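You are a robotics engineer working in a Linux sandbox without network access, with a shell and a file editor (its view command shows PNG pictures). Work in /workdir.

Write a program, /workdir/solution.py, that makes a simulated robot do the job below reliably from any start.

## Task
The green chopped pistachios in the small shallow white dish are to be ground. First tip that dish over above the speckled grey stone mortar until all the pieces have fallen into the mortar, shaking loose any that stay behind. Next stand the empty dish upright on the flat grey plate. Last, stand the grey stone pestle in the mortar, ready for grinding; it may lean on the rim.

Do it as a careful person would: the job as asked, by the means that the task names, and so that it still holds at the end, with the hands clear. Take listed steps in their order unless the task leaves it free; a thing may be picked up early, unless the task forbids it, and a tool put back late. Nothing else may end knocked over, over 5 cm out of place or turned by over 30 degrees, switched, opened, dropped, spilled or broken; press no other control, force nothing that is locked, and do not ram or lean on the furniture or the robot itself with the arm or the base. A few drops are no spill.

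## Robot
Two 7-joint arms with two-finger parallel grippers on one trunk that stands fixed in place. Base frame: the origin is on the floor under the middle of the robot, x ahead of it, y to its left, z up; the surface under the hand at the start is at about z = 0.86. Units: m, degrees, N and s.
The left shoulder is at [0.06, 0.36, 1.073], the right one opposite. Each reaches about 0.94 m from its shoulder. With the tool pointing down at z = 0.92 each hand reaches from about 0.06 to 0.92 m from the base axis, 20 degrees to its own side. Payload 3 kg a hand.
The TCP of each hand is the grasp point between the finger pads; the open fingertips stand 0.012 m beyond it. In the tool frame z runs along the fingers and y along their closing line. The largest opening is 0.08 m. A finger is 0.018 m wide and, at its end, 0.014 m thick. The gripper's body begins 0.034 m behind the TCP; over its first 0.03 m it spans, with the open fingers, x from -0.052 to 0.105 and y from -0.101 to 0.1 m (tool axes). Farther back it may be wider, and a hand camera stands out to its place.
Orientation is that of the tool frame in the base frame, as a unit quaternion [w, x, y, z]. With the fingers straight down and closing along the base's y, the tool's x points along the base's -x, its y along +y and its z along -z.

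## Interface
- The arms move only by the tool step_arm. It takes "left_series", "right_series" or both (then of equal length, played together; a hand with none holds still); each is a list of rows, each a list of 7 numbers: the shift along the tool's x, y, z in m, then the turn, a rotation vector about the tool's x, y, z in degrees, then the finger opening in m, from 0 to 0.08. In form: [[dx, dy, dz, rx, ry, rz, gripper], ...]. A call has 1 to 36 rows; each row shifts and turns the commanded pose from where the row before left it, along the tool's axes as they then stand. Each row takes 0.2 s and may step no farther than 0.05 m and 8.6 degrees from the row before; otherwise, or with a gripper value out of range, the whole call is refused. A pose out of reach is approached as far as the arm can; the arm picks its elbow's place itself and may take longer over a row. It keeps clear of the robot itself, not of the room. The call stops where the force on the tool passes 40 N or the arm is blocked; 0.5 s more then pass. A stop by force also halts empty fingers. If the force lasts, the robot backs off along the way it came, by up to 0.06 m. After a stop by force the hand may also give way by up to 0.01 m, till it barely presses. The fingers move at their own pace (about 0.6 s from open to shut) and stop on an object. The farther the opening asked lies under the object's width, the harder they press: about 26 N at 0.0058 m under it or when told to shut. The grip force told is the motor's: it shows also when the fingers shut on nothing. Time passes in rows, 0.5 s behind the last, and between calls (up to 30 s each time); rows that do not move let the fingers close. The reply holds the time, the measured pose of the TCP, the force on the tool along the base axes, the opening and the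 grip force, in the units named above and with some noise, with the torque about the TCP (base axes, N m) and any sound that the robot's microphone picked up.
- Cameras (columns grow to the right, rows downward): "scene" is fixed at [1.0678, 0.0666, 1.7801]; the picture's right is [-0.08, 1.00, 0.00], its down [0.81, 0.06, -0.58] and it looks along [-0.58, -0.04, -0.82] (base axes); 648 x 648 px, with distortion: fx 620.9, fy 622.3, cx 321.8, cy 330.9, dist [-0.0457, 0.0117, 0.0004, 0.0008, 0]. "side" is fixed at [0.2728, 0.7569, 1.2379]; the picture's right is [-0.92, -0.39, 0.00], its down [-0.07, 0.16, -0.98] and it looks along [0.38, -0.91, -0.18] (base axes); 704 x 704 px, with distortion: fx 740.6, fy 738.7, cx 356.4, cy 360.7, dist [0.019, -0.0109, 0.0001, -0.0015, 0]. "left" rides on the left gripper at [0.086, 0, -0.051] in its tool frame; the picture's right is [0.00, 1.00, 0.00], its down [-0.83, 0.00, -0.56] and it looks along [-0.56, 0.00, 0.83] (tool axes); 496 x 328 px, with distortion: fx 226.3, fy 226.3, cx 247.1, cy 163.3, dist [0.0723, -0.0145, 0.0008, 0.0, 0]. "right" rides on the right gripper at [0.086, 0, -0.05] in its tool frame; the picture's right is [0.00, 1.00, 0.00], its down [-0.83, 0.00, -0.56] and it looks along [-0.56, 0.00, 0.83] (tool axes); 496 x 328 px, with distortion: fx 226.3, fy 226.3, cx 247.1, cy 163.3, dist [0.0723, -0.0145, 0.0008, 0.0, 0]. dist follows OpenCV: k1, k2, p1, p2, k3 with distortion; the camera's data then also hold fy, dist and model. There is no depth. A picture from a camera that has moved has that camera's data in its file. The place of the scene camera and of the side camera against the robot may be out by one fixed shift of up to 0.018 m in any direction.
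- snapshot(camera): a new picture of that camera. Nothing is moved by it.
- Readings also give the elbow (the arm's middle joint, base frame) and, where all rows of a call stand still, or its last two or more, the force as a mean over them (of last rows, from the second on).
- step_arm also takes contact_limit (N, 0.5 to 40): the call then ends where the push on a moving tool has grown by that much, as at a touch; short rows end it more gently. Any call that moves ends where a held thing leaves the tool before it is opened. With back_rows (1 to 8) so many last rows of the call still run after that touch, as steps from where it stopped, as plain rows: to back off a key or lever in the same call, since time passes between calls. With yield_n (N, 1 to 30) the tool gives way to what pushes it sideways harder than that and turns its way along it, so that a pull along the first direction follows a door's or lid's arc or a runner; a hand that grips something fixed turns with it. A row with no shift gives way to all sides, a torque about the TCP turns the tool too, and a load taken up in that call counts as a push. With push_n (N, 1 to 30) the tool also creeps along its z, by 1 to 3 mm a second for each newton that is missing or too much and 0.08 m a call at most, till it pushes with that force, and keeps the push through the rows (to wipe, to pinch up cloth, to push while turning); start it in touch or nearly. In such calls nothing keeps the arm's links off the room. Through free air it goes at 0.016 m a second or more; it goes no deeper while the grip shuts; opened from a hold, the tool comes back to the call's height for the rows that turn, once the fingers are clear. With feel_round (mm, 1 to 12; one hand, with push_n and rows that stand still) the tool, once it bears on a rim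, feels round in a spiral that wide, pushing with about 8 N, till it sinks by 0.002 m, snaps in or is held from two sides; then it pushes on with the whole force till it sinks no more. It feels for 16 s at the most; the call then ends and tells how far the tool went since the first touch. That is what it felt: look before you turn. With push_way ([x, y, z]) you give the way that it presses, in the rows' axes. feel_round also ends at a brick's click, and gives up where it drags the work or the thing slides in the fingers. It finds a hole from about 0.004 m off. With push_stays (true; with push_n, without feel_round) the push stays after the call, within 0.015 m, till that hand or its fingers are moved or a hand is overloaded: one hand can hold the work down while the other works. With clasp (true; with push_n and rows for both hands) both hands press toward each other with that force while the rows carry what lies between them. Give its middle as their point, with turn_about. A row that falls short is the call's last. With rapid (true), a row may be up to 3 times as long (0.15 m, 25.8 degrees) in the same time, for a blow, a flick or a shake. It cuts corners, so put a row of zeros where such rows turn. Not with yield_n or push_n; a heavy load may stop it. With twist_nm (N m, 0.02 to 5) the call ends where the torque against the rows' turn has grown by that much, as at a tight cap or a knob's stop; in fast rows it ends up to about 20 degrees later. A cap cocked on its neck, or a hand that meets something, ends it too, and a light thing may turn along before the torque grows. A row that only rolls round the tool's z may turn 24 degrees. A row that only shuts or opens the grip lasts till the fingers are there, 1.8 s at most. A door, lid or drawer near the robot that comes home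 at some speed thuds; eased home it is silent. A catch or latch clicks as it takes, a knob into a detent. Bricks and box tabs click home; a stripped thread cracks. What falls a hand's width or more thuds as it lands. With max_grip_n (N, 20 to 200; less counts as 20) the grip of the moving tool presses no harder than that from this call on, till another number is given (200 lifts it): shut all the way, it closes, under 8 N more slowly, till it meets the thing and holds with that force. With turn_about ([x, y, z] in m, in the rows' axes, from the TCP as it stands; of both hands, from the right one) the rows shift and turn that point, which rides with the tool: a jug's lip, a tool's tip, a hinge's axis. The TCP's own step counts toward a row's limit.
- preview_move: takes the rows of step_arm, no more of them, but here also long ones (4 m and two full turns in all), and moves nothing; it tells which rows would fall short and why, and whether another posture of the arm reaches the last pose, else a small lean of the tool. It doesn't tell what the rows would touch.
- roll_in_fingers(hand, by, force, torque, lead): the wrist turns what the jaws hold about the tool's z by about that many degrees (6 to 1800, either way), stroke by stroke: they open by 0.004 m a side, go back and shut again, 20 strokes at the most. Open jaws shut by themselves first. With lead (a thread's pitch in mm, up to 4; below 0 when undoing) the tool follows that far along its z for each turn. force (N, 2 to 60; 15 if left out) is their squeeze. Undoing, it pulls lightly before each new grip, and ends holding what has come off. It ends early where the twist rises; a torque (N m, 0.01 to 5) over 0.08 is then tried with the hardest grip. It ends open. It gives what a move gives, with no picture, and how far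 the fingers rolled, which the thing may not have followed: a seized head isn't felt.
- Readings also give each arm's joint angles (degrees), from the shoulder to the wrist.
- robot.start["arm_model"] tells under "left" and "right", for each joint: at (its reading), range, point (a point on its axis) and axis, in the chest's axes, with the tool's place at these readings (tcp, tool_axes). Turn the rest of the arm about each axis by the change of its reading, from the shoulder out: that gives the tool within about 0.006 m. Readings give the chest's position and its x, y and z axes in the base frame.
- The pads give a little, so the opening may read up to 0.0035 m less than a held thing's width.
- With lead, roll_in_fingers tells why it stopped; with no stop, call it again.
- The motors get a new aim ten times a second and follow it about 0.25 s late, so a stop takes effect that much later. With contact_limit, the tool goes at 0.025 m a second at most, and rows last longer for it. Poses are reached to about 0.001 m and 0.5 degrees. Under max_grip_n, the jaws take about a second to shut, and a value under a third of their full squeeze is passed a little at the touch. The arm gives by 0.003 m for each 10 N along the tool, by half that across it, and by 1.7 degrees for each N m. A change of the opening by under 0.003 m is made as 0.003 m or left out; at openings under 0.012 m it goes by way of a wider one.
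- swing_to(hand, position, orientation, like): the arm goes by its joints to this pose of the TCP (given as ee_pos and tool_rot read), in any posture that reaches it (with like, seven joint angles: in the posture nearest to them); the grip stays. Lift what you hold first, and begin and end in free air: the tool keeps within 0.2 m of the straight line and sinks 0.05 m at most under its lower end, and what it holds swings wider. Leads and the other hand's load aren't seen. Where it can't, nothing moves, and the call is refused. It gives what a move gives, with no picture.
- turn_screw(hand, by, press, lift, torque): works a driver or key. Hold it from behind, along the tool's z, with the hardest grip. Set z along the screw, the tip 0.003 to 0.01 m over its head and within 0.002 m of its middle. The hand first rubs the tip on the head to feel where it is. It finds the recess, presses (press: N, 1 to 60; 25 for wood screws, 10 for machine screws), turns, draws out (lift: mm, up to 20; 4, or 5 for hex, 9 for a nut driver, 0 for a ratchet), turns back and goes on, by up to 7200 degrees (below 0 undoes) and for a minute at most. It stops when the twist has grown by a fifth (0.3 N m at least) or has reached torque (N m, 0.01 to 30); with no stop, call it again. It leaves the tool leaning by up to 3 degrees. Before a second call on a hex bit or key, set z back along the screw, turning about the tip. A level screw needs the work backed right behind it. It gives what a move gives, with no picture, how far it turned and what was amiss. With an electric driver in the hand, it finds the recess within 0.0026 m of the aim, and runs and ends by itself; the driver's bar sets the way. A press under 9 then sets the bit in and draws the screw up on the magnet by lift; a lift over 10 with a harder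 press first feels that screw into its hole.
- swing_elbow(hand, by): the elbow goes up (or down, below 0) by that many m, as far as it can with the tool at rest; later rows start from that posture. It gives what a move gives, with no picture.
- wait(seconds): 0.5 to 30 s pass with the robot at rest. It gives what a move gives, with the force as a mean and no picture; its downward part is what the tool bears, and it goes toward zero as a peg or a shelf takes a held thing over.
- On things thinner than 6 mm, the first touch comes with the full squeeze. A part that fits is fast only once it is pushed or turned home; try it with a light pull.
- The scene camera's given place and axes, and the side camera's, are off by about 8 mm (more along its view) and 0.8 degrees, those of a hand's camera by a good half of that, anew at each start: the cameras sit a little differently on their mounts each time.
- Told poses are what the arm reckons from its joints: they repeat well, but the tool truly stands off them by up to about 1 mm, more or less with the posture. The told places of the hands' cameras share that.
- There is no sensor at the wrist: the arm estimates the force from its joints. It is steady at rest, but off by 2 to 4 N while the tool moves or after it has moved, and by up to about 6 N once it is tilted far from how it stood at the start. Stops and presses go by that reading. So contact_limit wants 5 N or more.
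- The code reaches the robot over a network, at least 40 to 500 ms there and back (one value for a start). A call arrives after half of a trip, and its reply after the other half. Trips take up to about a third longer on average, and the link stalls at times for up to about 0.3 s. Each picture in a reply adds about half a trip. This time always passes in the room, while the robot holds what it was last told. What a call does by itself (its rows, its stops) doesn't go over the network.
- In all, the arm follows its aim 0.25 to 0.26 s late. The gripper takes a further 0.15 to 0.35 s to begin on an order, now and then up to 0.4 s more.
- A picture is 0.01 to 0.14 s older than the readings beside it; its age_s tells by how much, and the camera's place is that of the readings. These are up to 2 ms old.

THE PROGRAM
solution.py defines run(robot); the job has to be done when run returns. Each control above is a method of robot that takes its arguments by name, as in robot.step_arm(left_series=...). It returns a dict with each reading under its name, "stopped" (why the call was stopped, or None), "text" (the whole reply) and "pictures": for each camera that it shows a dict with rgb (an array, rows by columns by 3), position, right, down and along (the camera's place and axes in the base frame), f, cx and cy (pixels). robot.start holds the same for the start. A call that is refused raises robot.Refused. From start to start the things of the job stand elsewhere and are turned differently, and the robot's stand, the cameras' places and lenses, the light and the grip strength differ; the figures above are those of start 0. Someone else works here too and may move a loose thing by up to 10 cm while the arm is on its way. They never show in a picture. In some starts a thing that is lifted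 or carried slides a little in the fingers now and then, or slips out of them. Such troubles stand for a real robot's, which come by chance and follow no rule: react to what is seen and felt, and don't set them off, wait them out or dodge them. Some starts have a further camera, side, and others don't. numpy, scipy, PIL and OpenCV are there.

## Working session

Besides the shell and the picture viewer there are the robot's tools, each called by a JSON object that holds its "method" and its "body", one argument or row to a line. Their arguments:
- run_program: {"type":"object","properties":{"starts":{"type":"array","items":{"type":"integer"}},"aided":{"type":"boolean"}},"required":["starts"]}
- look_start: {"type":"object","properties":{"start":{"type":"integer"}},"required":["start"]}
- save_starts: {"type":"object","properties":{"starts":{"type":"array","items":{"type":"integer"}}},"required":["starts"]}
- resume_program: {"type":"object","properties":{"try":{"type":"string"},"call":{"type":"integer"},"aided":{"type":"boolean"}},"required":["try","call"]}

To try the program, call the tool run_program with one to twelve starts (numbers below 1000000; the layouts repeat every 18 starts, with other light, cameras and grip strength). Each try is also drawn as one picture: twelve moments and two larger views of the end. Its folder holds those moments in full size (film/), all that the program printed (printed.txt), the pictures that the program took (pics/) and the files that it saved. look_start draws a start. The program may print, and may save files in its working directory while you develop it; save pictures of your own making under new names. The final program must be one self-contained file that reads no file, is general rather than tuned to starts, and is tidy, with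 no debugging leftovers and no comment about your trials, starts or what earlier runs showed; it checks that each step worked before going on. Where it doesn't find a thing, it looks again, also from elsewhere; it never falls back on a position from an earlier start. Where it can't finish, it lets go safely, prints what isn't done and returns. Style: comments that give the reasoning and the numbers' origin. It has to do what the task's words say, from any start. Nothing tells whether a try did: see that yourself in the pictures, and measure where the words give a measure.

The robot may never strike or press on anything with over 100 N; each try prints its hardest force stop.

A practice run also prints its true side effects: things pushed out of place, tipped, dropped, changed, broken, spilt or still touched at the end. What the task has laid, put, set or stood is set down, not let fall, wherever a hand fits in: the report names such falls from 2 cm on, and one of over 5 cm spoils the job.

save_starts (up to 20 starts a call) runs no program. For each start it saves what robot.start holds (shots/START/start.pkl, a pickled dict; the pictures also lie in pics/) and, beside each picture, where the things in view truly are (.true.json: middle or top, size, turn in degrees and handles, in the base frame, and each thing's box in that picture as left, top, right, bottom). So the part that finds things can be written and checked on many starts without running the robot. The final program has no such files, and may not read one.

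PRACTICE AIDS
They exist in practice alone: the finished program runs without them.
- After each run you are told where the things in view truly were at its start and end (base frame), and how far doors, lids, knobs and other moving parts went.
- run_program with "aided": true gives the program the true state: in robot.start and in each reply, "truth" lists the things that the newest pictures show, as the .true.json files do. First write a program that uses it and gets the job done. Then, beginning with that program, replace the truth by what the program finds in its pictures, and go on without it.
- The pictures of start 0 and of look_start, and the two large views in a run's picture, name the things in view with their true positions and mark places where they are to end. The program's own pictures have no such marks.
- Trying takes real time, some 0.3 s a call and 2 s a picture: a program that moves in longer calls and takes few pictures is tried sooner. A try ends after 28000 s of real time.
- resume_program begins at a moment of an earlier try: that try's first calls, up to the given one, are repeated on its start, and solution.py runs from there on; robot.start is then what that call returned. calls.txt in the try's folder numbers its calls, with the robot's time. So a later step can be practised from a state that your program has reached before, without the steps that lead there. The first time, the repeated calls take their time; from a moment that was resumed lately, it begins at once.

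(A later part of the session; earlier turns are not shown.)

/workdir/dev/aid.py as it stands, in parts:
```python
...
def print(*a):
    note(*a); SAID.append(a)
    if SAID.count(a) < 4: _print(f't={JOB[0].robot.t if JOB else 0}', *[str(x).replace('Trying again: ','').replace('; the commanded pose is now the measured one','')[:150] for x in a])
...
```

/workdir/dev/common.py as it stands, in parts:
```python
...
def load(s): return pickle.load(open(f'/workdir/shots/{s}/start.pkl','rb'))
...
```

```bash
cd /workdir; sed -n 311,600p src/e_job.py
```

```text
    def outlook(self, arm, name, grip, goal, paths):
        """Cost of the best path on to a goal, if the thing is taken with this grip."""
        return np.min(self.rate(arm, self.tools(goal, paths, inv(grip)), 0.01, goal, gone=name) + makeshift(paths))

    def take(self, hold, outlook, watched=None):
        """Pick a thing up with the arm and grip that suit both its place and the outlook on what comes next."""
        name, ideal = hold.name, hold.grips[0]
        paths = np.array([hold.paths(grip) for grip in hold.grips])
        options = []
        for arm in self.arms:
            rated = self.rate(arm, self.at[name] @ np.concatenate(paths), hold.opening, name).reshape(paths.shape[:2])
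            for grip, choices, costs in zip(hold.grips, paths, rated):
                if np.isfinite(costs.min()):
                    askew = angle_between(grip[:3, 2], ideal[:3, 2]) + np.degrees(np.arccos(min(abs(grip[:3, 1] @ ideal[:3, 1]), 1)))
                    # The camera sees most of a pestle from its thin end.
                    costs = costs + outlook(arm, grip) + 0.03 * askew + 0.5 * (name == 'pestle' and grip[0, 0] < 0)
                    options += [(cost, arm, self.at[name] @ path, grip, path) for cost, path in zip(costs, choices)]
        _, arm, _, grip, path = self.set_out(options, watched)
        arm.grip(hold.opening)
        for pace in (STEADY, GENTLE):
            self.check(name, self.view(arm))
            arm.go(self.at[name] @ path[1], pace)
        self.doubted.add(name)
        path = self.at[name] @ path
        if arm.move(path[2], GENTLE, contact_limit=TOUCH + 2) and norm((arm.pose - path[2])[:3, 3]) > 0.003:
            raise Trouble(f'the hand was stopped on its way to the {name}')
        arm.grip(0.0, max_grip_n=hold.squeeze)
        if hold is BY_RIM:
            path = self.better_pinch(arm, path)
        if not hold.widths[0] < arm.width < hold.widths[1]:
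            raise Trouble(f'the grip on the {name} reads {arm.width:.4f} m')
        self.doubted.discard(name)
        self.holder, self.hold, self.way_up = arm, hold, path
        self.as_taken = self.in_hand = inv(swung(grip) if hold is BY_THIN_END else grip)
        self.pestle_raised |= hold is BY_THIN_END
        arm.go(path[3:], GENTLE)

    def better_pinch(self, arm, path):
        """Pinch again higher if a fingertip is wedged in the bend, or half a flat on; gives the path so changed."""
        dish = self.at['dish']
        for low, high, choices in ((BY_RIM.widths[1], 0.012, lambda: [path @ back(0.002)]),
                                   (BY_RIM.widths[0], ASTRIDE, lambda: (dish @ spin(UP, [FLAT / 2, -FLAT / 2]) @ inv(dish))[:, None] @ path)):
            if low < arm.width < high:
                paths = np.array(choices())
                costs = self.rate(arm, paths[:, 2:], BY_RIM.opening, 'dish', joints=arm.joints)
                if np.isfinite(costs.min()):
                    path = paths[costs.argmin()]
                    arm.grip(BY_RIM.opening)
                    arm.go(path[2], GENTLE)
                    arm.grip(0.0)
        return path

    def check_pinch(self):
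        """The pads overlap the wall by 0.012 m.  A dish that has slid by nearly half of that is not safe to pour from."""
        slide = (carried(self.in_hand, -DISH_R * X[None]) - carried(self.as_taken, -DISH_R * X[None]))[0, 2]
        if self.regrips < 4 and (slide > 0.005 or self.holder.width < 0.0023):
            self.regrips += 1
            raise BadGrip(f'the dish has slid in the fingers by {slide:.3f} m')

    def check_swing(self):
        """See how the raised pestle sits in the fingers, while it shows against the table and not against the mortar."""
        arm = self.holder
        self.in_hand = fit_held_pestle(self.check_grip().without([hull('mortar', self.at['mortar'])], 0.5), arm.pose, self.as_taken)
        if angle_between(self.in_hand[:3, 0], self.as_taken[:3, 0]) > 30:
            raise BadGrip('the pestle has not swung upright')

    def carry(self, goal, paths):
        """Bring the held thing to the start of the best of these paths, and give that path."""
        tools = self.tools(goal, paths)
        costs = self.rate(self.holder, tools, self.holder.width, goal) + makeshift(paths)
        costs += 0.002 * norm(rotation_vector(tools[:, 0] @ inv(self.holder.aim)), axis=1)
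        return self.set_out(zip(costs, itertools.repeat(self.holder), tools, paths), goal if goal in COLUMNS else None)[3]

    def check_both(self, goal):
        """Look at the held thing and at its goal, which the idle hand's camera watches too."""
        own = self.check_grip()
        if goal in COLUMNS:
            self.check(goal, own, self.view(self.other(self.holder)))

    def lower(self, goal, place, leeway):
        """Down till the held thing is felt to stand, or is lower by the leeway than where it should."""
        target = self.tools(goal, place)
        self.holder.move(shift(UP * -leeway) @ target, GENTLE, contact_limit=TOUCH)
        if self.slipped():
            raise Trouble(f'the {self.held} has slipped out')
        above = (self.holder.pose - target)[2, 3]
        if above > leeway + 0.008:
            self.doubted |= {goal} & COLUMNS.keys()
            raise Trouble(f'the {self.held} touched something {above:.3f} m too high')

    def release(self):
        arm, hold = self.holder, self.hold
        self.at[hold.name] = arm.pose @ self.in_hand
        self.doubted.add(hold.name)
        self.holder = self.hold = None
        arm.grip(hold.opening)
        arm.move(arm.aim @ back(0.05), (0.01, 3))
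        arm.go(arm.raised(arm.aim, max(self.travel_height(arm), arm.aim[2, 3] + 0.03)), STEADY)
        return arm

    def set_down(self, goal, paths):
        path = self.carry(goal, paths)
        for pace in (STEADY, GENTLE):
            self.check_both(goal)
            self.holder.go(self.tools(goal, path[1]), pace)
        self.lower(goal, path[2], 0.003)
        return self.release()

    def let_go(self):
        """Lay the pestle back as it was taken; stand the dish on a bare spot nearby that both arms reach well."""
        arm = self.holder
        if self.held == 'dish':
            reach = np.max([apart(CELLS, arm.shoulder) for arm in self.arms], 0)
            worth = 5 * self.room(CELLS).clip(max=0.10) - reach.clip(0.72) - 0.2 * apart(CELLS, arm.aim[:3, 3])
            self.at['spot'] = shift(CELLS.reshape(-1, 3)[worth.argmax()])
            self.set_down('spot', settings())
        elif self.held:
            # Till the bulb is down, the hand makes up for a swing that differs from the planned one.
            way_down = self.way_up[:1:-1].copy()
            way_down[:3] = way_down[:3] @ self.as_taken @ inv(self.in_hand)
            self.set_out([(0, arm, way_down)])
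            arm.move(way_down, GENTLE, contact_limit=2 * TOUCH)
            self.in_hand = inv(arm.pose) @ self.at['pestle']
            self.release()

    def slide_pestle(self):
        """Draw the pestle over bare table to where its thin end can be taken."""
        slides = spin(Y, -PESTLE_SLOPE) @ SLIDES
        ends = self.at['pestle'] @ slides @ spin(Y, PESTLE_SLOPE)
        raised = np.concatenate([raisings(grip) for grip in BY_THIN_END.grips])
        costs = np.min([self.rate(arm, np.concatenate(ends[:, None, None] @ raised), BY_THIN_END.opening, gone='pestle')
                        .reshape(len(ends), -1).min(1) for arm in self.arms], 0).clip(max=20)
        swept = carried(np.array([between(self.at['pestle'], end, [0.25, 0.5, 0.75, 1]) for end in ends]), np.outer(PESTLE_BALLS[:, 0], X))
        room = self.room(swept, 'pestle') - PESTLE_BALLS[:, 1]
        room_now = self.room(carried(self.at['pestle'], np.outer(PESTLE_BALLS[:, 0], X)), 'pestle') - PESTLE_BALLS[:, 1]
        costs += np.where(room.min((1, 2)) < min(room_now.min(), 0.015), np.inf, 2 * np.exp(-room[:, -1].min(1) / 0.03))
        # Held by the bulb, the pestle trails its thin end on the table, so it can only be pulled.
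        sideways = np.where(angle_between(SLIDES[:, :3, 3], -X) > 35, np.inf, 1.0)
        self.take(BY_ANY_PART, lambda arm, grip: costs + (sideways if grip[0, 3] < PESTLE_BALANCE / 2 else 0))
        self.release()

    def pour(self):
        if not self.held:
            self.take(BY_RIM, lambda arm, grip: self.outlook(arm, 'dish', grip, 'mortar', pourings())
                      + min(self.outlook(arm, 'dish', grip, 'plate', platings()), 5), 'mortar')
        arm = self.holder
        self.check_grip()
        self.check_pinch()
        path = self.carry('mortar', pourings())
        for part, pace in ((path[:LAST_LOOK + 1], (0.012, 5)), (path[LAST_LOOK:], (0.005, 2))):
            self.check_both('mortar')
            self.check_pinch()
            arm.go(self.tools('mortar', part), pace)
        self.pours += 1
        self.poured = True
        for stroke in (*SHAKES, None):
            self.empty = green_area(self.check_grip(), arm.pose @ self.in_hand) < ONE_PIECE
            if self.empty or not stroke:
                break
            # Straight up and down, so that what comes loose falls into the mortar.
            arm.play(shift(np.outer([stroke, 0] * 4, UP)) @ self.tools('mortar', path[-1]))
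        arm.go(self.tools('mortar', path[::-1]), STEADY)
        self.check_both('mortar')

    def stand_dish(self):
        if not self.held:
            self.take(BY_RIM, lambda arm, grip: min(self.outlook(arm, 'dish', grip, 'plate', platings()), 50), 'plate')
        view = self.view(self.set_down('plate', platings()))
        self.doubted.add('plate')
        # From above, the whole inside shows.
        self.check('dish', view)
        self.doubted.discard('dish')
        self.empty = green_area(view, self.at['dish']) < ONE_PIECE

    def stand_pestle(self):
        if not self.held and self.at['pestle'][2, 0] > 0.5:
            self.take(BY_TOP, lambda arm, grip: self.outlook(arm, 'pestle', grip, 'mortar', standings()), 'mortar')
        elif not self.held:
            try:
                self.take(BY_THIN_END, lambda arm, grip: self.outlook(arm, 'pestle', swung(grip), 'mortar', standings()), 'mortar')
            except OutOfReach:
                return self.slide_pestle()
            self.check_swing()
            self.holder.grip(0.0, max_grip_n=FULL_SQUEEZE)
        arm = self.holder
        path = self.carry('mortar', standings())
        self.check_both('mortar')
        arm.go(self.tools('mortar', path[0]), STEADY)
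        arm.go(self.tools('mortar', path[1]), GENTLE, contact_limit=TOUCH)
        self.check_both('mortar')
        arm.go(self.tools('mortar', path[1:3]), GENTLE)
        # Pieces under the bulb, and how far the pestle has slid in the fingers, are hard to see: so much leeway.
        self.lower('mortar', path[3], 0.010)
        self.release()

    def inspect(self):
        """With the hands clear, look at everything once more, and so from another side."""
        self.retire()
        self.doubted |= RESTING.keys()
        self.inspected = True

    def dish_on_plate(self):
        """The plate's flat floor is 0.055 m in radius."""
        return self.held != 'dish' and self.offset('dish', 'plate') < 0.045

    def pestle_stands(self):
        return self.held != 'pestle' and self.offset('pestle', 'mortar') < MORTAR_BORE and self.at['pestle'][2, 0] > 0.5

    def next_step(self):
        if not self.empty and self.pours < POURS:
            return self.pour
        if not self.dish_on_plate():
            return self.stand_dish
        return self.inspect if self.pestle_stands() else self.stand_pestle

    def recover(self, trouble):
        """Back out of a step that went wrong."""
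        if self.holder:
            self.holder.grip(0.0)               # right after a slip, the fingers are still closing
        if self.slipped():
            self.at[self.held] = self.holder.pose @ self.in_hand
            self.doubted.add(self.held)
            self.holder = self.hold = None
        if self.hold is BY_ANY_PART:
            self.release()
        for arm in self.arms:
            if arm is self.holder:
                if self.held == 'dish':
                    dish = arm.aim @ self.in_hand
                    arm.move(pose(turn(UP, twist(dish)), dish[:3, 3] + UP * 0.01) @ inv(self.in_hand), STEADY)
                arm.move(arm.raised(arm.aim, self.travel_height(arm)), STEADY)
            elif arm.aim[2, 3] < PASSAGE:
                arm.grip(min(max(arm.opening, arm.width + 0.015), OPEN))
                arm.move(arm.aim @ back(PASSAGE + 0.03 - arm.aim[2, 3]), STEADY)
        if isinstance(trouble, BadGrip):
            self.let_go()
        if isinstance(trouble, OutOfReach):
            self.retire()

    def retire(self):
        """Empty hands go back to where they began; one may have to wait for the other."""
        for arm in self.arms * 2:
            if arm is not self.holder:
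                arm.swing_home()

    def work(self):
        self.survey()
        last = None
        for _ in range(ROUNDS):
            try:
                if last:
                    self.recover(last)
                last = None
                for name in sorted(self.doubted):
                    self.locate(name)
                step = self.next_step()
                if step == self.inspect and self.inspected:
                    return
                self.inspected = False
                step()
            except Trouble as trouble:
                print(f'Trying again: {trouble}.')
                last = trouble
        raise Failure('too many steps went wrong')

    def abandon(self):
        """Put down what is held: in a good place if that can be done, else on whatever is under it."""
        try:
            self.recover(BadGrip())
        except Trouble:
            if self.holder:
                self.holder.move(shift(UP * (TABLE + 0.02 - self.holder.aim[2, 3])) @ self.holder.aim, GENTLE, contact_limit=TOUCH)
                with contextlib.suppress(Trouble):
                    self.release()


def run(robot):
    job = Job(robot)
    try:
        job.work()
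    except (Failure, Trouble) as failure:
        print(f'Giving up: {failure}.')
        job.abandon()
    job.retire()
    undone = [words for done, words in ((job.empty, 'the pistachios are not all in the mortar'),
                                        (job.dish_on_plate() and 'dish' not in job.doubted, 'the dish is not on the plate'),
                                        (job.pestle_stands() and 'pestle' not in job.doubted, 'the pestle does not stand in the mortar'))
              if not done]
    print(f'Not done: {"; ".join(undone)}.' if undone else 'The job is done.')
```

```bash
cd /workdir; cat > dev/an33.py <<'EOF'
import pickle, sys, numpy as np, cv2, glob
for run in sorted(glob.glob('runs/033_start*')):
    out = pickle.load(open(run + '/lifts.pkl', 'rb'))
    ims = []
    print(run, len(out))
    for k, (force, rec, ev, pic) in enumerate(out):
        if ev: print(k, force, 'w', np.round(rec[:,1],1), 'z', np.round(rec[:,4],1), 'tilt', np.round(rec[:,5],0))
        if pic is not None:
            im = cv2.resize(pic[40:300, 110:390], None, fx=0.9, fy=0.9, interpolation=cv2.INTER_AREA).copy()
            cv2.putText(im, f'{k} {force} {"E" if ev else ""}', (3, 16), 0, 0.55, (255, 0, 0), 2)
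            ims.append(im)
    while len(ims) % 7: ims.append(np.zeros_like(ims[0]))
    m = np.vstack([np.hstack(ims[i:i+7]) for i in range(0, len(ims), 7)])
    cv2.imwrite('pics/m33_%s.png' % run.split('start')[1], m[..., ::-1])
EOF
python dev/an33.py
```

```text
runs/033_start56 120
16 20 w [3.4 2.8 2.8] z [1.1 9.5 9.5] tilt [0. 3. 3.]
21 20 w [2.8 2.8 2.8] z [ 0.2 16.7 17.7] tilt [ 0. 13. 13.]
29 20 w [2.8 2.5 2.5] z [0.4 7.9 9.1] tilt [0. 2. 2.]
35 20 w [2.8 2.5 2.5] z [0.2 8.7 8.9] tilt [0. 3. 3.]
39 20 w [2.8 5.9 2.5] z [0.2 9.4 4.4] tilt [ 0. 15.  1.]
45 20 w [2.8 2.8 2.8] z [0.9 5.8 5.8] tilt [0. 0. 0.]
48 20 w [2.8 2.5 2.5] z [0.1 7.3 7. ] tilt [0. 2. 1.]
49 20 w [2.8 2.5 2.5] z [0.2 6.3 5.9] tilt [0. 0. 0.]
56 20 w [2.8 2.5 2.5] z [1.2 7.5 7.5] tilt [0. 1. 1.]
62 200 w [2.8 2.5 2.5] z [0.4 7.6 7.6] tilt [0. 1. 1.]
93 200 w [2.8 2.2 2.2] z [0.3 8.4 8.1] tilt [0. 2. 2.]
101 200 w [3.1 2.5 2.5] z [0.5 8.5 9.1] tilt [0. 1. 1.]
113 200 w [2.8 7.8 2.5] z [ 1.5 18.2  5.1] tilt [ 0. 29.  3.]
runs/033_start7 120
5 20 w [4.3 3.4 3.4] z [-0.1  5.7  6.2] tilt [0. 2. 2.]
7 20 w [3.7 3.4 3.1] z [ 0.5 12.  11.6] tilt [0. 4. 4.]
15 20 w [3.1 2.5 2.5] z [0.3 7.  7. ] tilt [0. 2. 2.]
29 20 w [3.1 2.8 2.8] z [1.3 8.2 8.2] tilt [0. 2. 2.]
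31 20 w [2.8 2.5 2.5] z [0.4 8.8 8.1] tilt [0. 1. 1.]
36 20 w [8.7 8.4 8.4] z [-4.8 -1.2 -1.6] tilt [0. 5. 5.]
37 20 w [2.8 2.2 2.2] z [0.1 9.  8.9] tilt [1. 3. 3.]
39 20 w [3.4 2.8 2.8] z [ 1.2 10.1 10. ] tilt [0. 2. 2.]
40 20 w [3.1 2.5 2.5] z [0.4 4.3 4.5] tilt [1. 0. 0.]
52 20 w [3.1 2.5 2.5] z [0.3 6.5 6. ] tilt [0. 1. 1.]
54 20 w [2.8 2.5 2.5] z [-0.1  4.5  4.9] tilt [0. 0. 0.]
59 20 w [2.8 2.5 2.5] z [-0.4  6.9  7.8] tilt [0. 2. 2.]
63 200 w [2.8 2.5 2.5] z [0.6 7.8 7.3] tilt [0. 0. 0.]
72 200 w [2.5 2.2 2.2] z [-0.   7.3  7.2] tilt [1. 2. 2.]
81 200 w [0. 0. 0.] z [11.2 40.  40.3] tilt [2. 2. 2.]
82 200 w [3.7 0.  0. ] z [ 0.7 29.  41.3] tilt [1. 2. 0.]
89 200 w [3.7 3.1 3.1] z [0.  6.9 7.4] tilt [1. 1. 1.]
```

View /workdir/pics/m33_56.png

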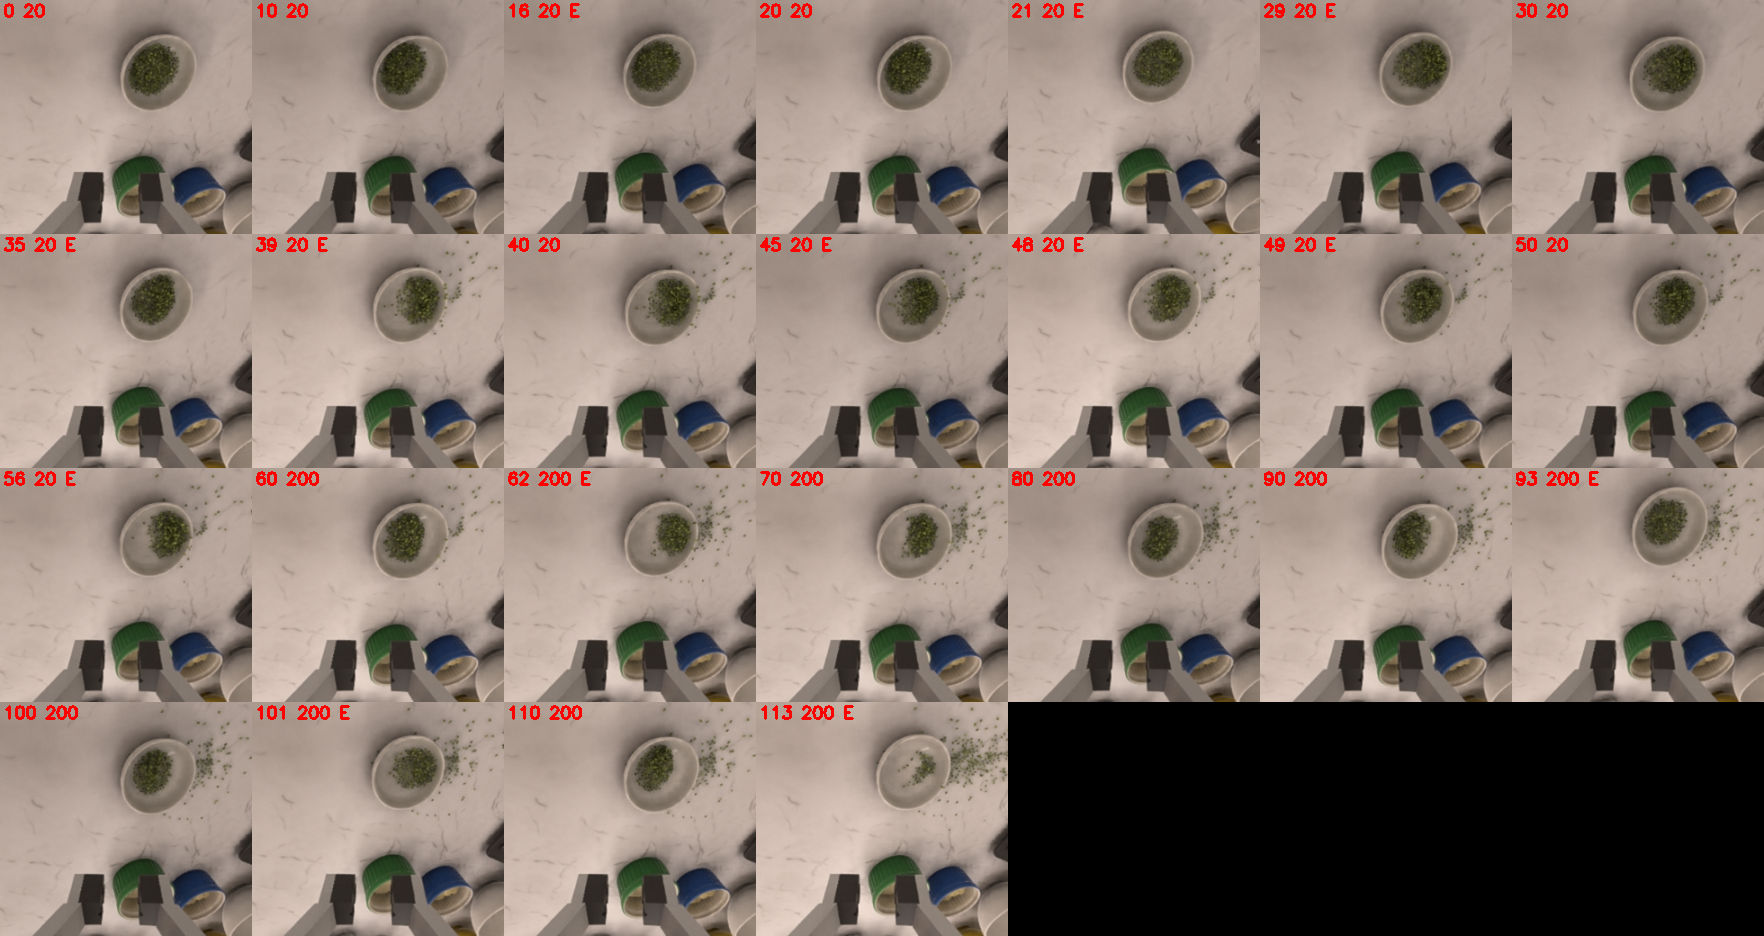

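View /workdir/pics/m33_7.png

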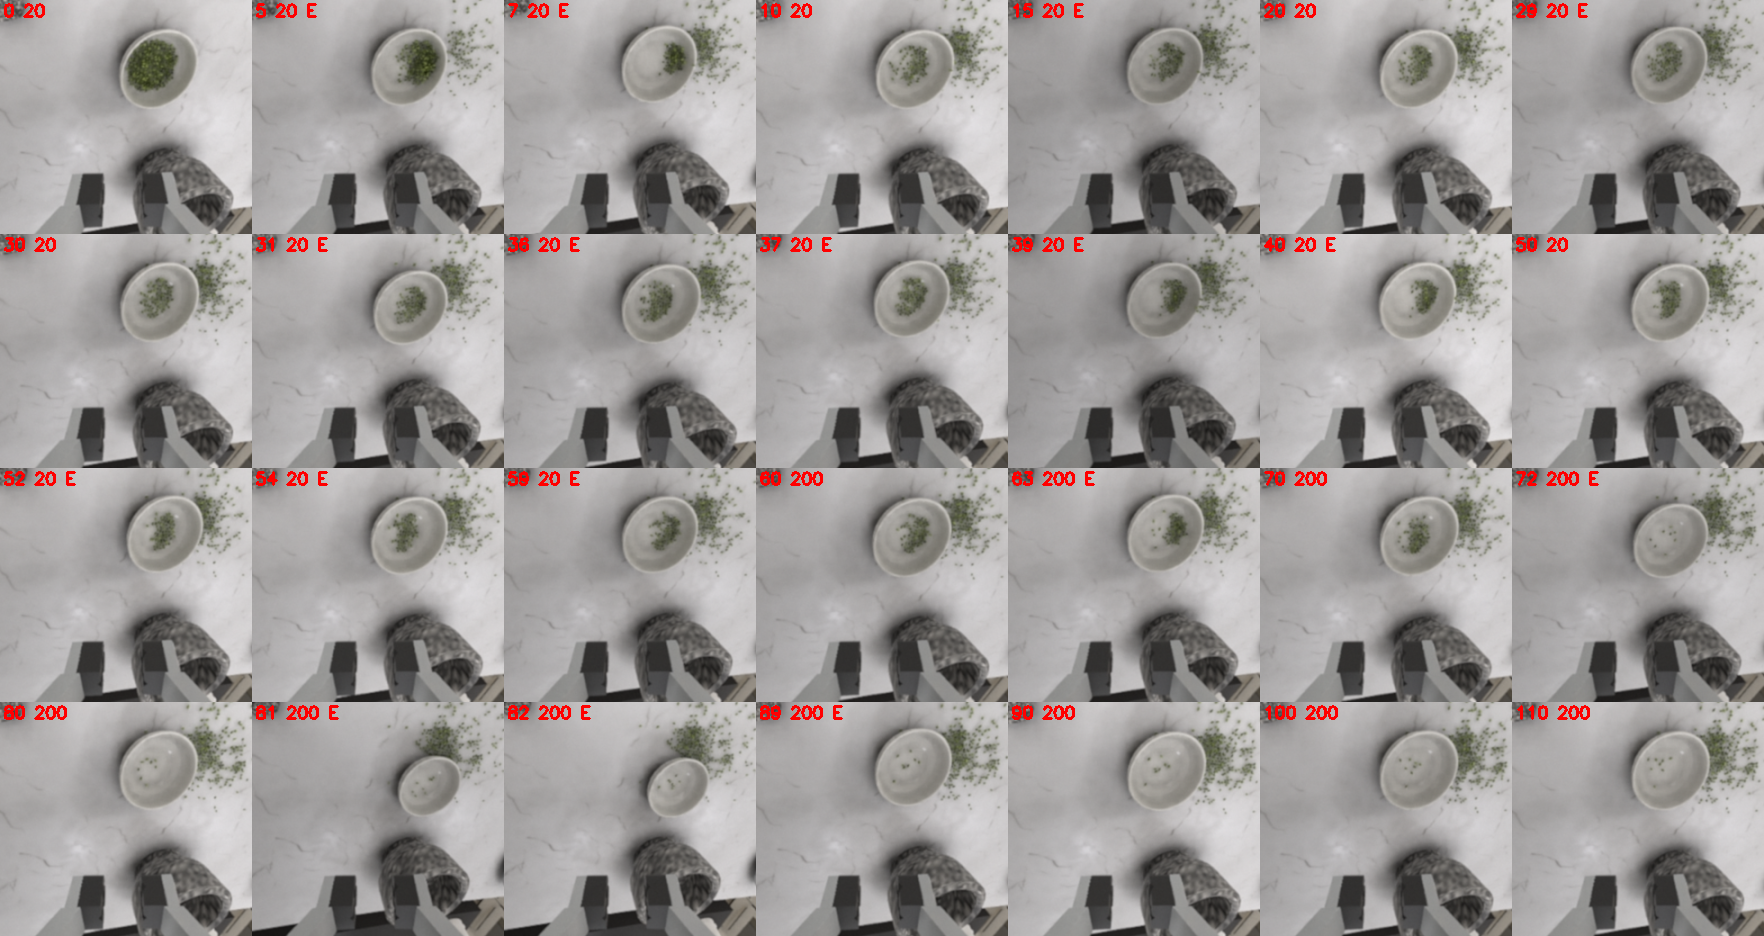

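```bash
cd /workdir; cat build.sh; cat dev/tr.sh; ls runs | grep -v '^S_' | tail -22 | tr '\n' ' '; echo; cut -c1-170 runs/028_start72/trace.txt | sed -n 1,70p
```

```text
#!/bin/bash
# build.sh final | log | truth
cd /workdir; cat src/*.py > solution.py
[ "$1" = log ] && sed "s/USE_TRUTH_FLAG/False/; s/DROP_FLAG/${DROP:-0}/g" dev/aid.py >> solution.py
[ "$1" = truth ] && sed "s/USE_TRUTH_FLAG/True/; s/DROP_FLAG/${DROP:-0}/g" dev/aid.py >> solution.py
python3 -c "import ast;ast.parse(open('solution.py').read())"; wc -l solution.py
#!/bin/bash
# tr.sh RUN from to : trace between two times, shortened
awk -v a=$2 -v b=$3 '/^t=/{t=substr($1,3)+0} t>=a&&t<=b' runs/$1/trace.txt | sed -E 's/ q=\[[^]]*\]//; s/ cpu=[0-9.]+//; s/ +/ /g; s/stand_pestle/sp/g; s/stand_dish/sd/g' | grep -v "${4:-XXXX}" | cut -c1-210
027_start71 028_start65 028_start68 028_start69 028_start70 028_start72 028_start73 028_start74 028_start75 029_start76 029_start77 029_start78 029_start79 029_start80 030_start56 030_start7 031_start56 031_start7 032_start56 032_start7 033_start56 033_start7 
    find mortar #0 left q=1.33 err=[-6.2 -2.7  0. ] p=[0.54 0.08 0.86] cpu=0.4
    find mortar #1 right q=2.18 err=[ 0.  -3.5  0. ] p=[0.546 0.08  0.86 ] cpu=0.4
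    find plate #0 left q=0.20 err=[384.  437.8   0. ] p=[0.929 0.213 0.86 ] cpu=0.1
    find plate #1 right q=1.76 err=[-3.2 -1.2  0. ] p=[ 0.542 -0.226  0.86 ] cpu=0.1
    find dish #0 left q=1.52 err=[-9. -4.  0.] p=[0.773 0.051 0.89 ] cpu=0.1
    find dish #1 right q=1.71 err=[-1. -7.  0.] p=[0.781 0.048 0.89 ] cpu=0.1
    find pestle #0 left q=1.33 err=[-6.  -4.5 -1.9] p=[0.715 0.227 0.88 ] cpu=0.7
    find pestle #1 right q=1.37 err=[-0.  -8.  -1.9] p=[0.721 0.222 0.88 ] cpu=0.9
t=6.2 r stand_by<set_out<take<pour n=9 p=[0.4252, -0.1307, 1.1759] w=0.0799 G=0.1 F=[1.5, -2.0, 0.4] q=[ 28 -32   1 139  11  59 -36]   
t=10.9 l set_out<take<pour n=19 p=[0.7132, 0.0097, 1.0192] w=0.0799 G=0.0 F=[-0.1, -2.2, -0.6] q=[ 21  34  14  81 -25  60 -17]   
t=12.4 l grip<take<pour n=1 p=[0.7131, 0.0096, 1.0194] w=0.0185 G=0.1 F=[-0.1, -2.3, -0.6] q=[ 21  34  14  81 -25  60 -17]   
    find dish #2 left q=2.50 err=[-2.  -0.7  0. ] p=[0.78  0.054 0.89 ] cpu=0.0
t=14.5 l take<pour n=5 p=[0.7346, 0.0293, 0.9279] w=0.0185 G=0.0 F=[0.1, -0.4, 0.1] q=[ 20  41  12  82 -27  52 -16]   
    find dish #3 left q=1.80 err=[-1.2 -1.2  0. ] p=[0.781 0.054 0.89 ] cpu=0.0
t=15.7 l take<pour n=1 p=[0.7352, 0.0282, 0.9282] w=0.0185 G=0.2 F=[0.0, -0.4, -0.7] q=[ 20  41  12  82 -27  52 -16]   
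t=18.0 l take<pour n=7 p=[0.7447, 0.0338, 0.8898] w=0.0185 G=0.2 F=[0.8, -1.0, -0.7] q=[ 20  46  11  80 -28  49 -16]   
t=19.1 l grip<take<pour n=1 p=[0.7447, 0.0338, 0.8901] w=0.0041 G=22.3 F=[1.1, -1.0, -0.3] q=[ 20  46  11  80 -28  49 -16]   
t=20.8 l take<pour n=5 p=[0.7451, 0.0346, 0.92] w=0.0041 G=22.2 F=[1.5, -1.0, -2.6] q=[ 19  43  11  80 -27  52 -17] held err=[ 0.5 -0.1  0.8] tilt=0  
    held dish #4 q=1.00 err=[ 2.4 -1.5 -2.4] moved=[-1.8  0.   3.2] cpu=0.2
t=27.2 l set_out<carry<pour n=25 p=[0.5173, 0.035, 1.0181] w=0.0041 G=21.3 F=[-0.1, -1.7, -0.4] q=[ 26   8  14 116 -20  62  21] held err=[ 2.4  0.5 -2.3] tilt=2  
    held dish #5 q=1.00 err=[ 1.6  0.5 -1.1] moved=[-1.3  0.   2. ] cpu=0.2
    find mortar #5 left q=1.65 err=[-1.2  0.3  0. ] p=[0.545 0.083 0.86 ] cpu=0.2
t=31.1 l pour n=11 p=[0.518, 0.0397, 1.0475] w=0.0041 G=22.2 F=[-1.2, -0.4, -1.5] q=[ 14   6  12 118  37  65 -23] held err=[ 1.4 -0.9 -1.6] tilt=50  
    held dish #7 q=1.00 err=[ 0.6 -1.2 -2.6] moved=[-0.7  0.   3.2] cpu=0.2
    find mortar #7 left q=0.83 err=[ 0.2 -6.5  0. ] p=[0.546 0.077 0.86 ] cpu=0.2
    find mortar #8 right q=1.82 err=[ 0.8 -3.5  0. ] p=[0.547 0.08  0.86 ] cpu=0.2
t=40.1 l pour n=36 p=[0.5636, 0.1094, 1.0764] w=0.0041 G=21.9 F=[-3.9, -2.3, -3.1] q=[ -6  31  12 105  76 114 -44] held err=[-0.5 -3.2 -0. ] tilt=118  
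t=41.8 l pour n=5 p=[0.5717, 0.1221, 1.0846] w=0.0041 G=22.3 F=[-4.7, -2.7, -5.6] q=[ -9  35  13 103  80 120 -43] held err=[-0.5 -3.2  0.4] tilt=128  
    held dish #9 q=1.00 err=[-2.1  0.6 -0.6] moved=[2.2 0.  0.5] cpu=0.2
    pieces #9 0.00
t=48.4 l pour n=27 p=[0.5216, 0.0331, 1.0149] w=0.0041 G=21.7 F=[0.4, -0.8, -0.2] q=[ 26   8  14 118 -21  58  21] held err=[-1.6  1.5 -0. ] tilt=1  
    held dish #10 q=1.00 err=[ 2.4  1.  -2.6] moved=[-1.3  0.   3.2] cpu=0.2
    find mortar #10 left q=1.61 err=[-1.  0.  0.] p=[0.545 0.083 0.86 ] cpu=0.2
t=54.0 r stand_by<set_out<carry<set_down<stand_dish n=18 p=[0.6628, -0.4362, 1.1768] w=0.0799 G=0.0 F=[-0.3, -2.0, 1.3] q=[  15   19  -33   79   22   97 -137]   
t=58.9 l set_out<carry<set_down<stand_dish n=20 p=[0.4688, -0.2258, 1.0212] w=0.0041 G=21.9 F=[-0.8, -0.4, -0.5] q=[ 38  30  25  88 -31  61 -15] held err=[ 1.5 -1.5 -2.3]
    held dish #12 q=1.00 err=[ 1.1 -1.1 -1.2] moved=[-1.2  0.   2.1] cpu=0.2
    find plate #12 left q=1.37 err=[-3.2  2.5  0. ] p=[ 0.542 -0.222  0.86 ] cpu=0.1
t=61.6 l set_down<stand_dish n=6 p=[0.4984, -0.2216, 0.925] w=0.0041 G=22.0 F=[0.3, 1.0, -1.6] q=[ 38  38  22  90 -36  50 -14] held err=[ 0.8 -2.  -1.2] tilt=0  
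    held dish #14 q=1.00 err=[ 0.9 -1.8 -1.5] moved=[-1.   0.   2.4] cpu=0.2
    find plate #14 left q=0.74 err=[-2.7  0.5  0. ] p=[ 0.542 -0.224  0.86 ] cpu=0.1
    find plate #15 right q=1.23 err=[ 3.7 -2.2  0. ] p=[ 0.549 -0.227  0.86 ] cpu=0.1
t=63.6 l set_down<stand_dish n=2 p=[0.5074, -0.2261, 0.9254] w=0.0041 G=21.9 F=[0.3, -0.6, -1.7] q=[ 38  40  22  87 -35  51 -14] held err=[ 0.9 -0.9 -1.2] tilt=0  
t=65.4 l lower<set_down<stand_dish n=5 p=[0.5077, -0.2261, 0.8973] w=0.0041 G=22.1 F=[0.1, -0.7, -2.0] q=[ 38  42  21  87 -36  48 -13] held err=[ 1.2 -0.9 -1.3] tilt=0  
t=66.7 l grip<release<set_down<stand_dish n=1 p=[0.5078, -0.2262, 0.8976] w=0.0181 G=0.1 F=[-0.1, -0.7, -1.1] q=[ 38  42  21  87 -36  48 -13]   
t=68.4 l release<set_down<stand_dish n=5 p=[0.4944, -0.2261, 0.9456] w=0.0181 G=0.1 F=[1.7, -0.4, 0.0] q=[ 38  37  22  89 -34  52 -14]   
t=69.9 l release<set_down<stand_dish n=4 p=[0.4947, -0.2263, 1.0209] w=0.0181 G=0.1 F=[1.4, 0.6, 0.5] q=[ 37  32  24  85 -31  59 -18]   
    find dish #16 left q=2.08 err=[-2.1  2.1  3. ] p=[ 0.546 -0.224  0.898] cpu=0.2
    pieces #16 0.00
    find plate #17 left q=1.93 err=[-3.3  2.8  0. ] p=[ 0.542 -0.222  0.86 ] cpu=0.1
t=76.0 l set_out<take<stand_pestle n=19 p=[0.8198, 0.1998, 1.0105] w=0.0181 G=0.1 F=[-0.5, 1.5, 2.2] q=[  -8   49   34   62  -27   71 -170]   
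t=77.3 l grip<take<stand_pestle n=1 p=[0.8198, 0.1993, 1.0104] w=0.0559 G=0.0 F=[-0.8, 0.8, 1.8] q=[  -8   49   34   62  -27   71 -170]   
    find pestle #19 left q=1.38 err=[ 1.4  0.  -1.9] p=[0.723 0.231 0.88 ] cpu=0.2
t=79.4 l take<stand_pestle n=5 p=[0.8302, 0.2047, 0.9165] w=0.0559 G=0.0 F=[-0.2, 0.1, -0.2] q=[  -8   56   32   64  -29   63 -171]   
    find pestle #20 left q=1.41 err=[ 0.9  0.5 -1.9] p=[0.722 0.231 0.88 ] cpu=0.3
t=80.9 l take<stand_pestle n=1 p=[0.8294, 0.2052, 0.9167] w=0.0559 G=0.0 F=[-0.3, -0.1, -0.8] q=[  -8   56   32   64  -29   62 -170]   
t=83.2 l take<stand_pestle n=7 p=[0.8328, 0.2045, 0.8762] w=0.0559 G=0.0 F=[0.6, -1.2, 0.1] q=[  -7   59   30   63  -30   60 -170]   
t=85.0 l grip<take<stand_pestle n=1 p=[0.8329, 0.2046, 0.8765] w=0.0274 G=22.2 F=[0.8, -0.8, 0.2] q=[  -7   59   30   63  -30   60 -170]   
t=93.0 l take<stand_pestle n=36 p=[0.7209, 0.2314, 1.0184] w=0.0274 G=22.0 F=[1.2, -0.1, -4.4] q=[ -30   20   42  115  -25   26 -166] held err=[-8.1  1.5  2.6] tilt=98  
t=93.9 l take<stand_pestle n=1 p=[0.7161, 0.2328, 1.0206] w=0.0274 G=21.8 F=[1.6, 0.7, -3.8] q=[ -30   18   42  118  -25   22 -165] held err=[-8.2  1.6  2. ] tilt=101  
    held pestle #21 q=1.00 err=[-1.6  0.   2.4] moved=[11.6 -0.   5.4] cpu=0.0
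t=95.1 l grip<stand_pestle n=1 p=[0.7155, 0.2321, 1.0205] w=0.0274 G=21.7 F=[1.5, 1.2, -4.1] q=[ -30   18   42  118  -25   22 -166] held err=[-2.  -0.1  2.3] tilt=101  
t=98.0 r stand_by<set_out<carry<stand_pestle n=9 p=[0.5455, -0.1588, 1.1756] w=0.0799 G=0.0 F=[1.4, -2.0, 1.8] q=[ 38 -11 -19 117  14  68 -76]   
t=104.1 l set_out<carry<stand_pestle n=26 p=[0.5398, 0.0792, 1.1167] w=0.0274 G=22.3 F=[-0.2, -1.4, -2.6] q=[ -32  -12   64  122  -11   54 -112] held err=[-1.1 -1.   2.4]
    find mortar #22 left q=1.47 err=[0.3 2.  0. ] p=[0.546 0.085 0.86 ] cpu=0.2
t=105.8 l stand_pestle n=1 p=[0.541, 0.0808, 1.1164] w=0.0274 G=22.3 F=[-0.1, -1.6, -3.0] q=[ -32  -12   64  122  -11   54 -112] held err=[-0.9 -0.4  2.1] tilt=95  
t=108.9 l stand_pestle n=11 p=[0.5404, 0.0806, 1.056] w=0.0274 G=22.2 F=[-1.2, -0.6, -4.8] q=[ -37   -5   71  126  -20   47 -103] held err=[-0.5 -0.6  2.7] tilt=95  
    find mortar #24 left q=1.33 err=[0.  1.3 0. ] p=[0.546 0.084 0.86 ] cpu=0.2
t=113.2 l stand_pestle n=14 p=[0.6018, 0.1155, 1.0367] w=0.0274 G=22.3 F=[-2.1, -0.3, -2.0] q=[ -36   21   66  111  -23   62 -110] held err=[6.3 3.1 0.2] tilt=67  
t=115.1 l lower<stand_pestle n=5 p=[0.5984, 0.1134, 1.0177] w=0.0274 G=21.6 F=[-0.3, 0.5, -2.1] q=[ -35   22   65  113  -24   60 -109] held err=[ 7.9  4.  -1.8] tilt=65 s
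t=116.4 l grip<release<stand_pestle n=1 p=[0.5985, 0.1134, 1.0179] w=0.0562 G=0.1 F=[0.3, 0.7, -0.1] q=[ -35   22   65  113  -24   60 -109]   
```

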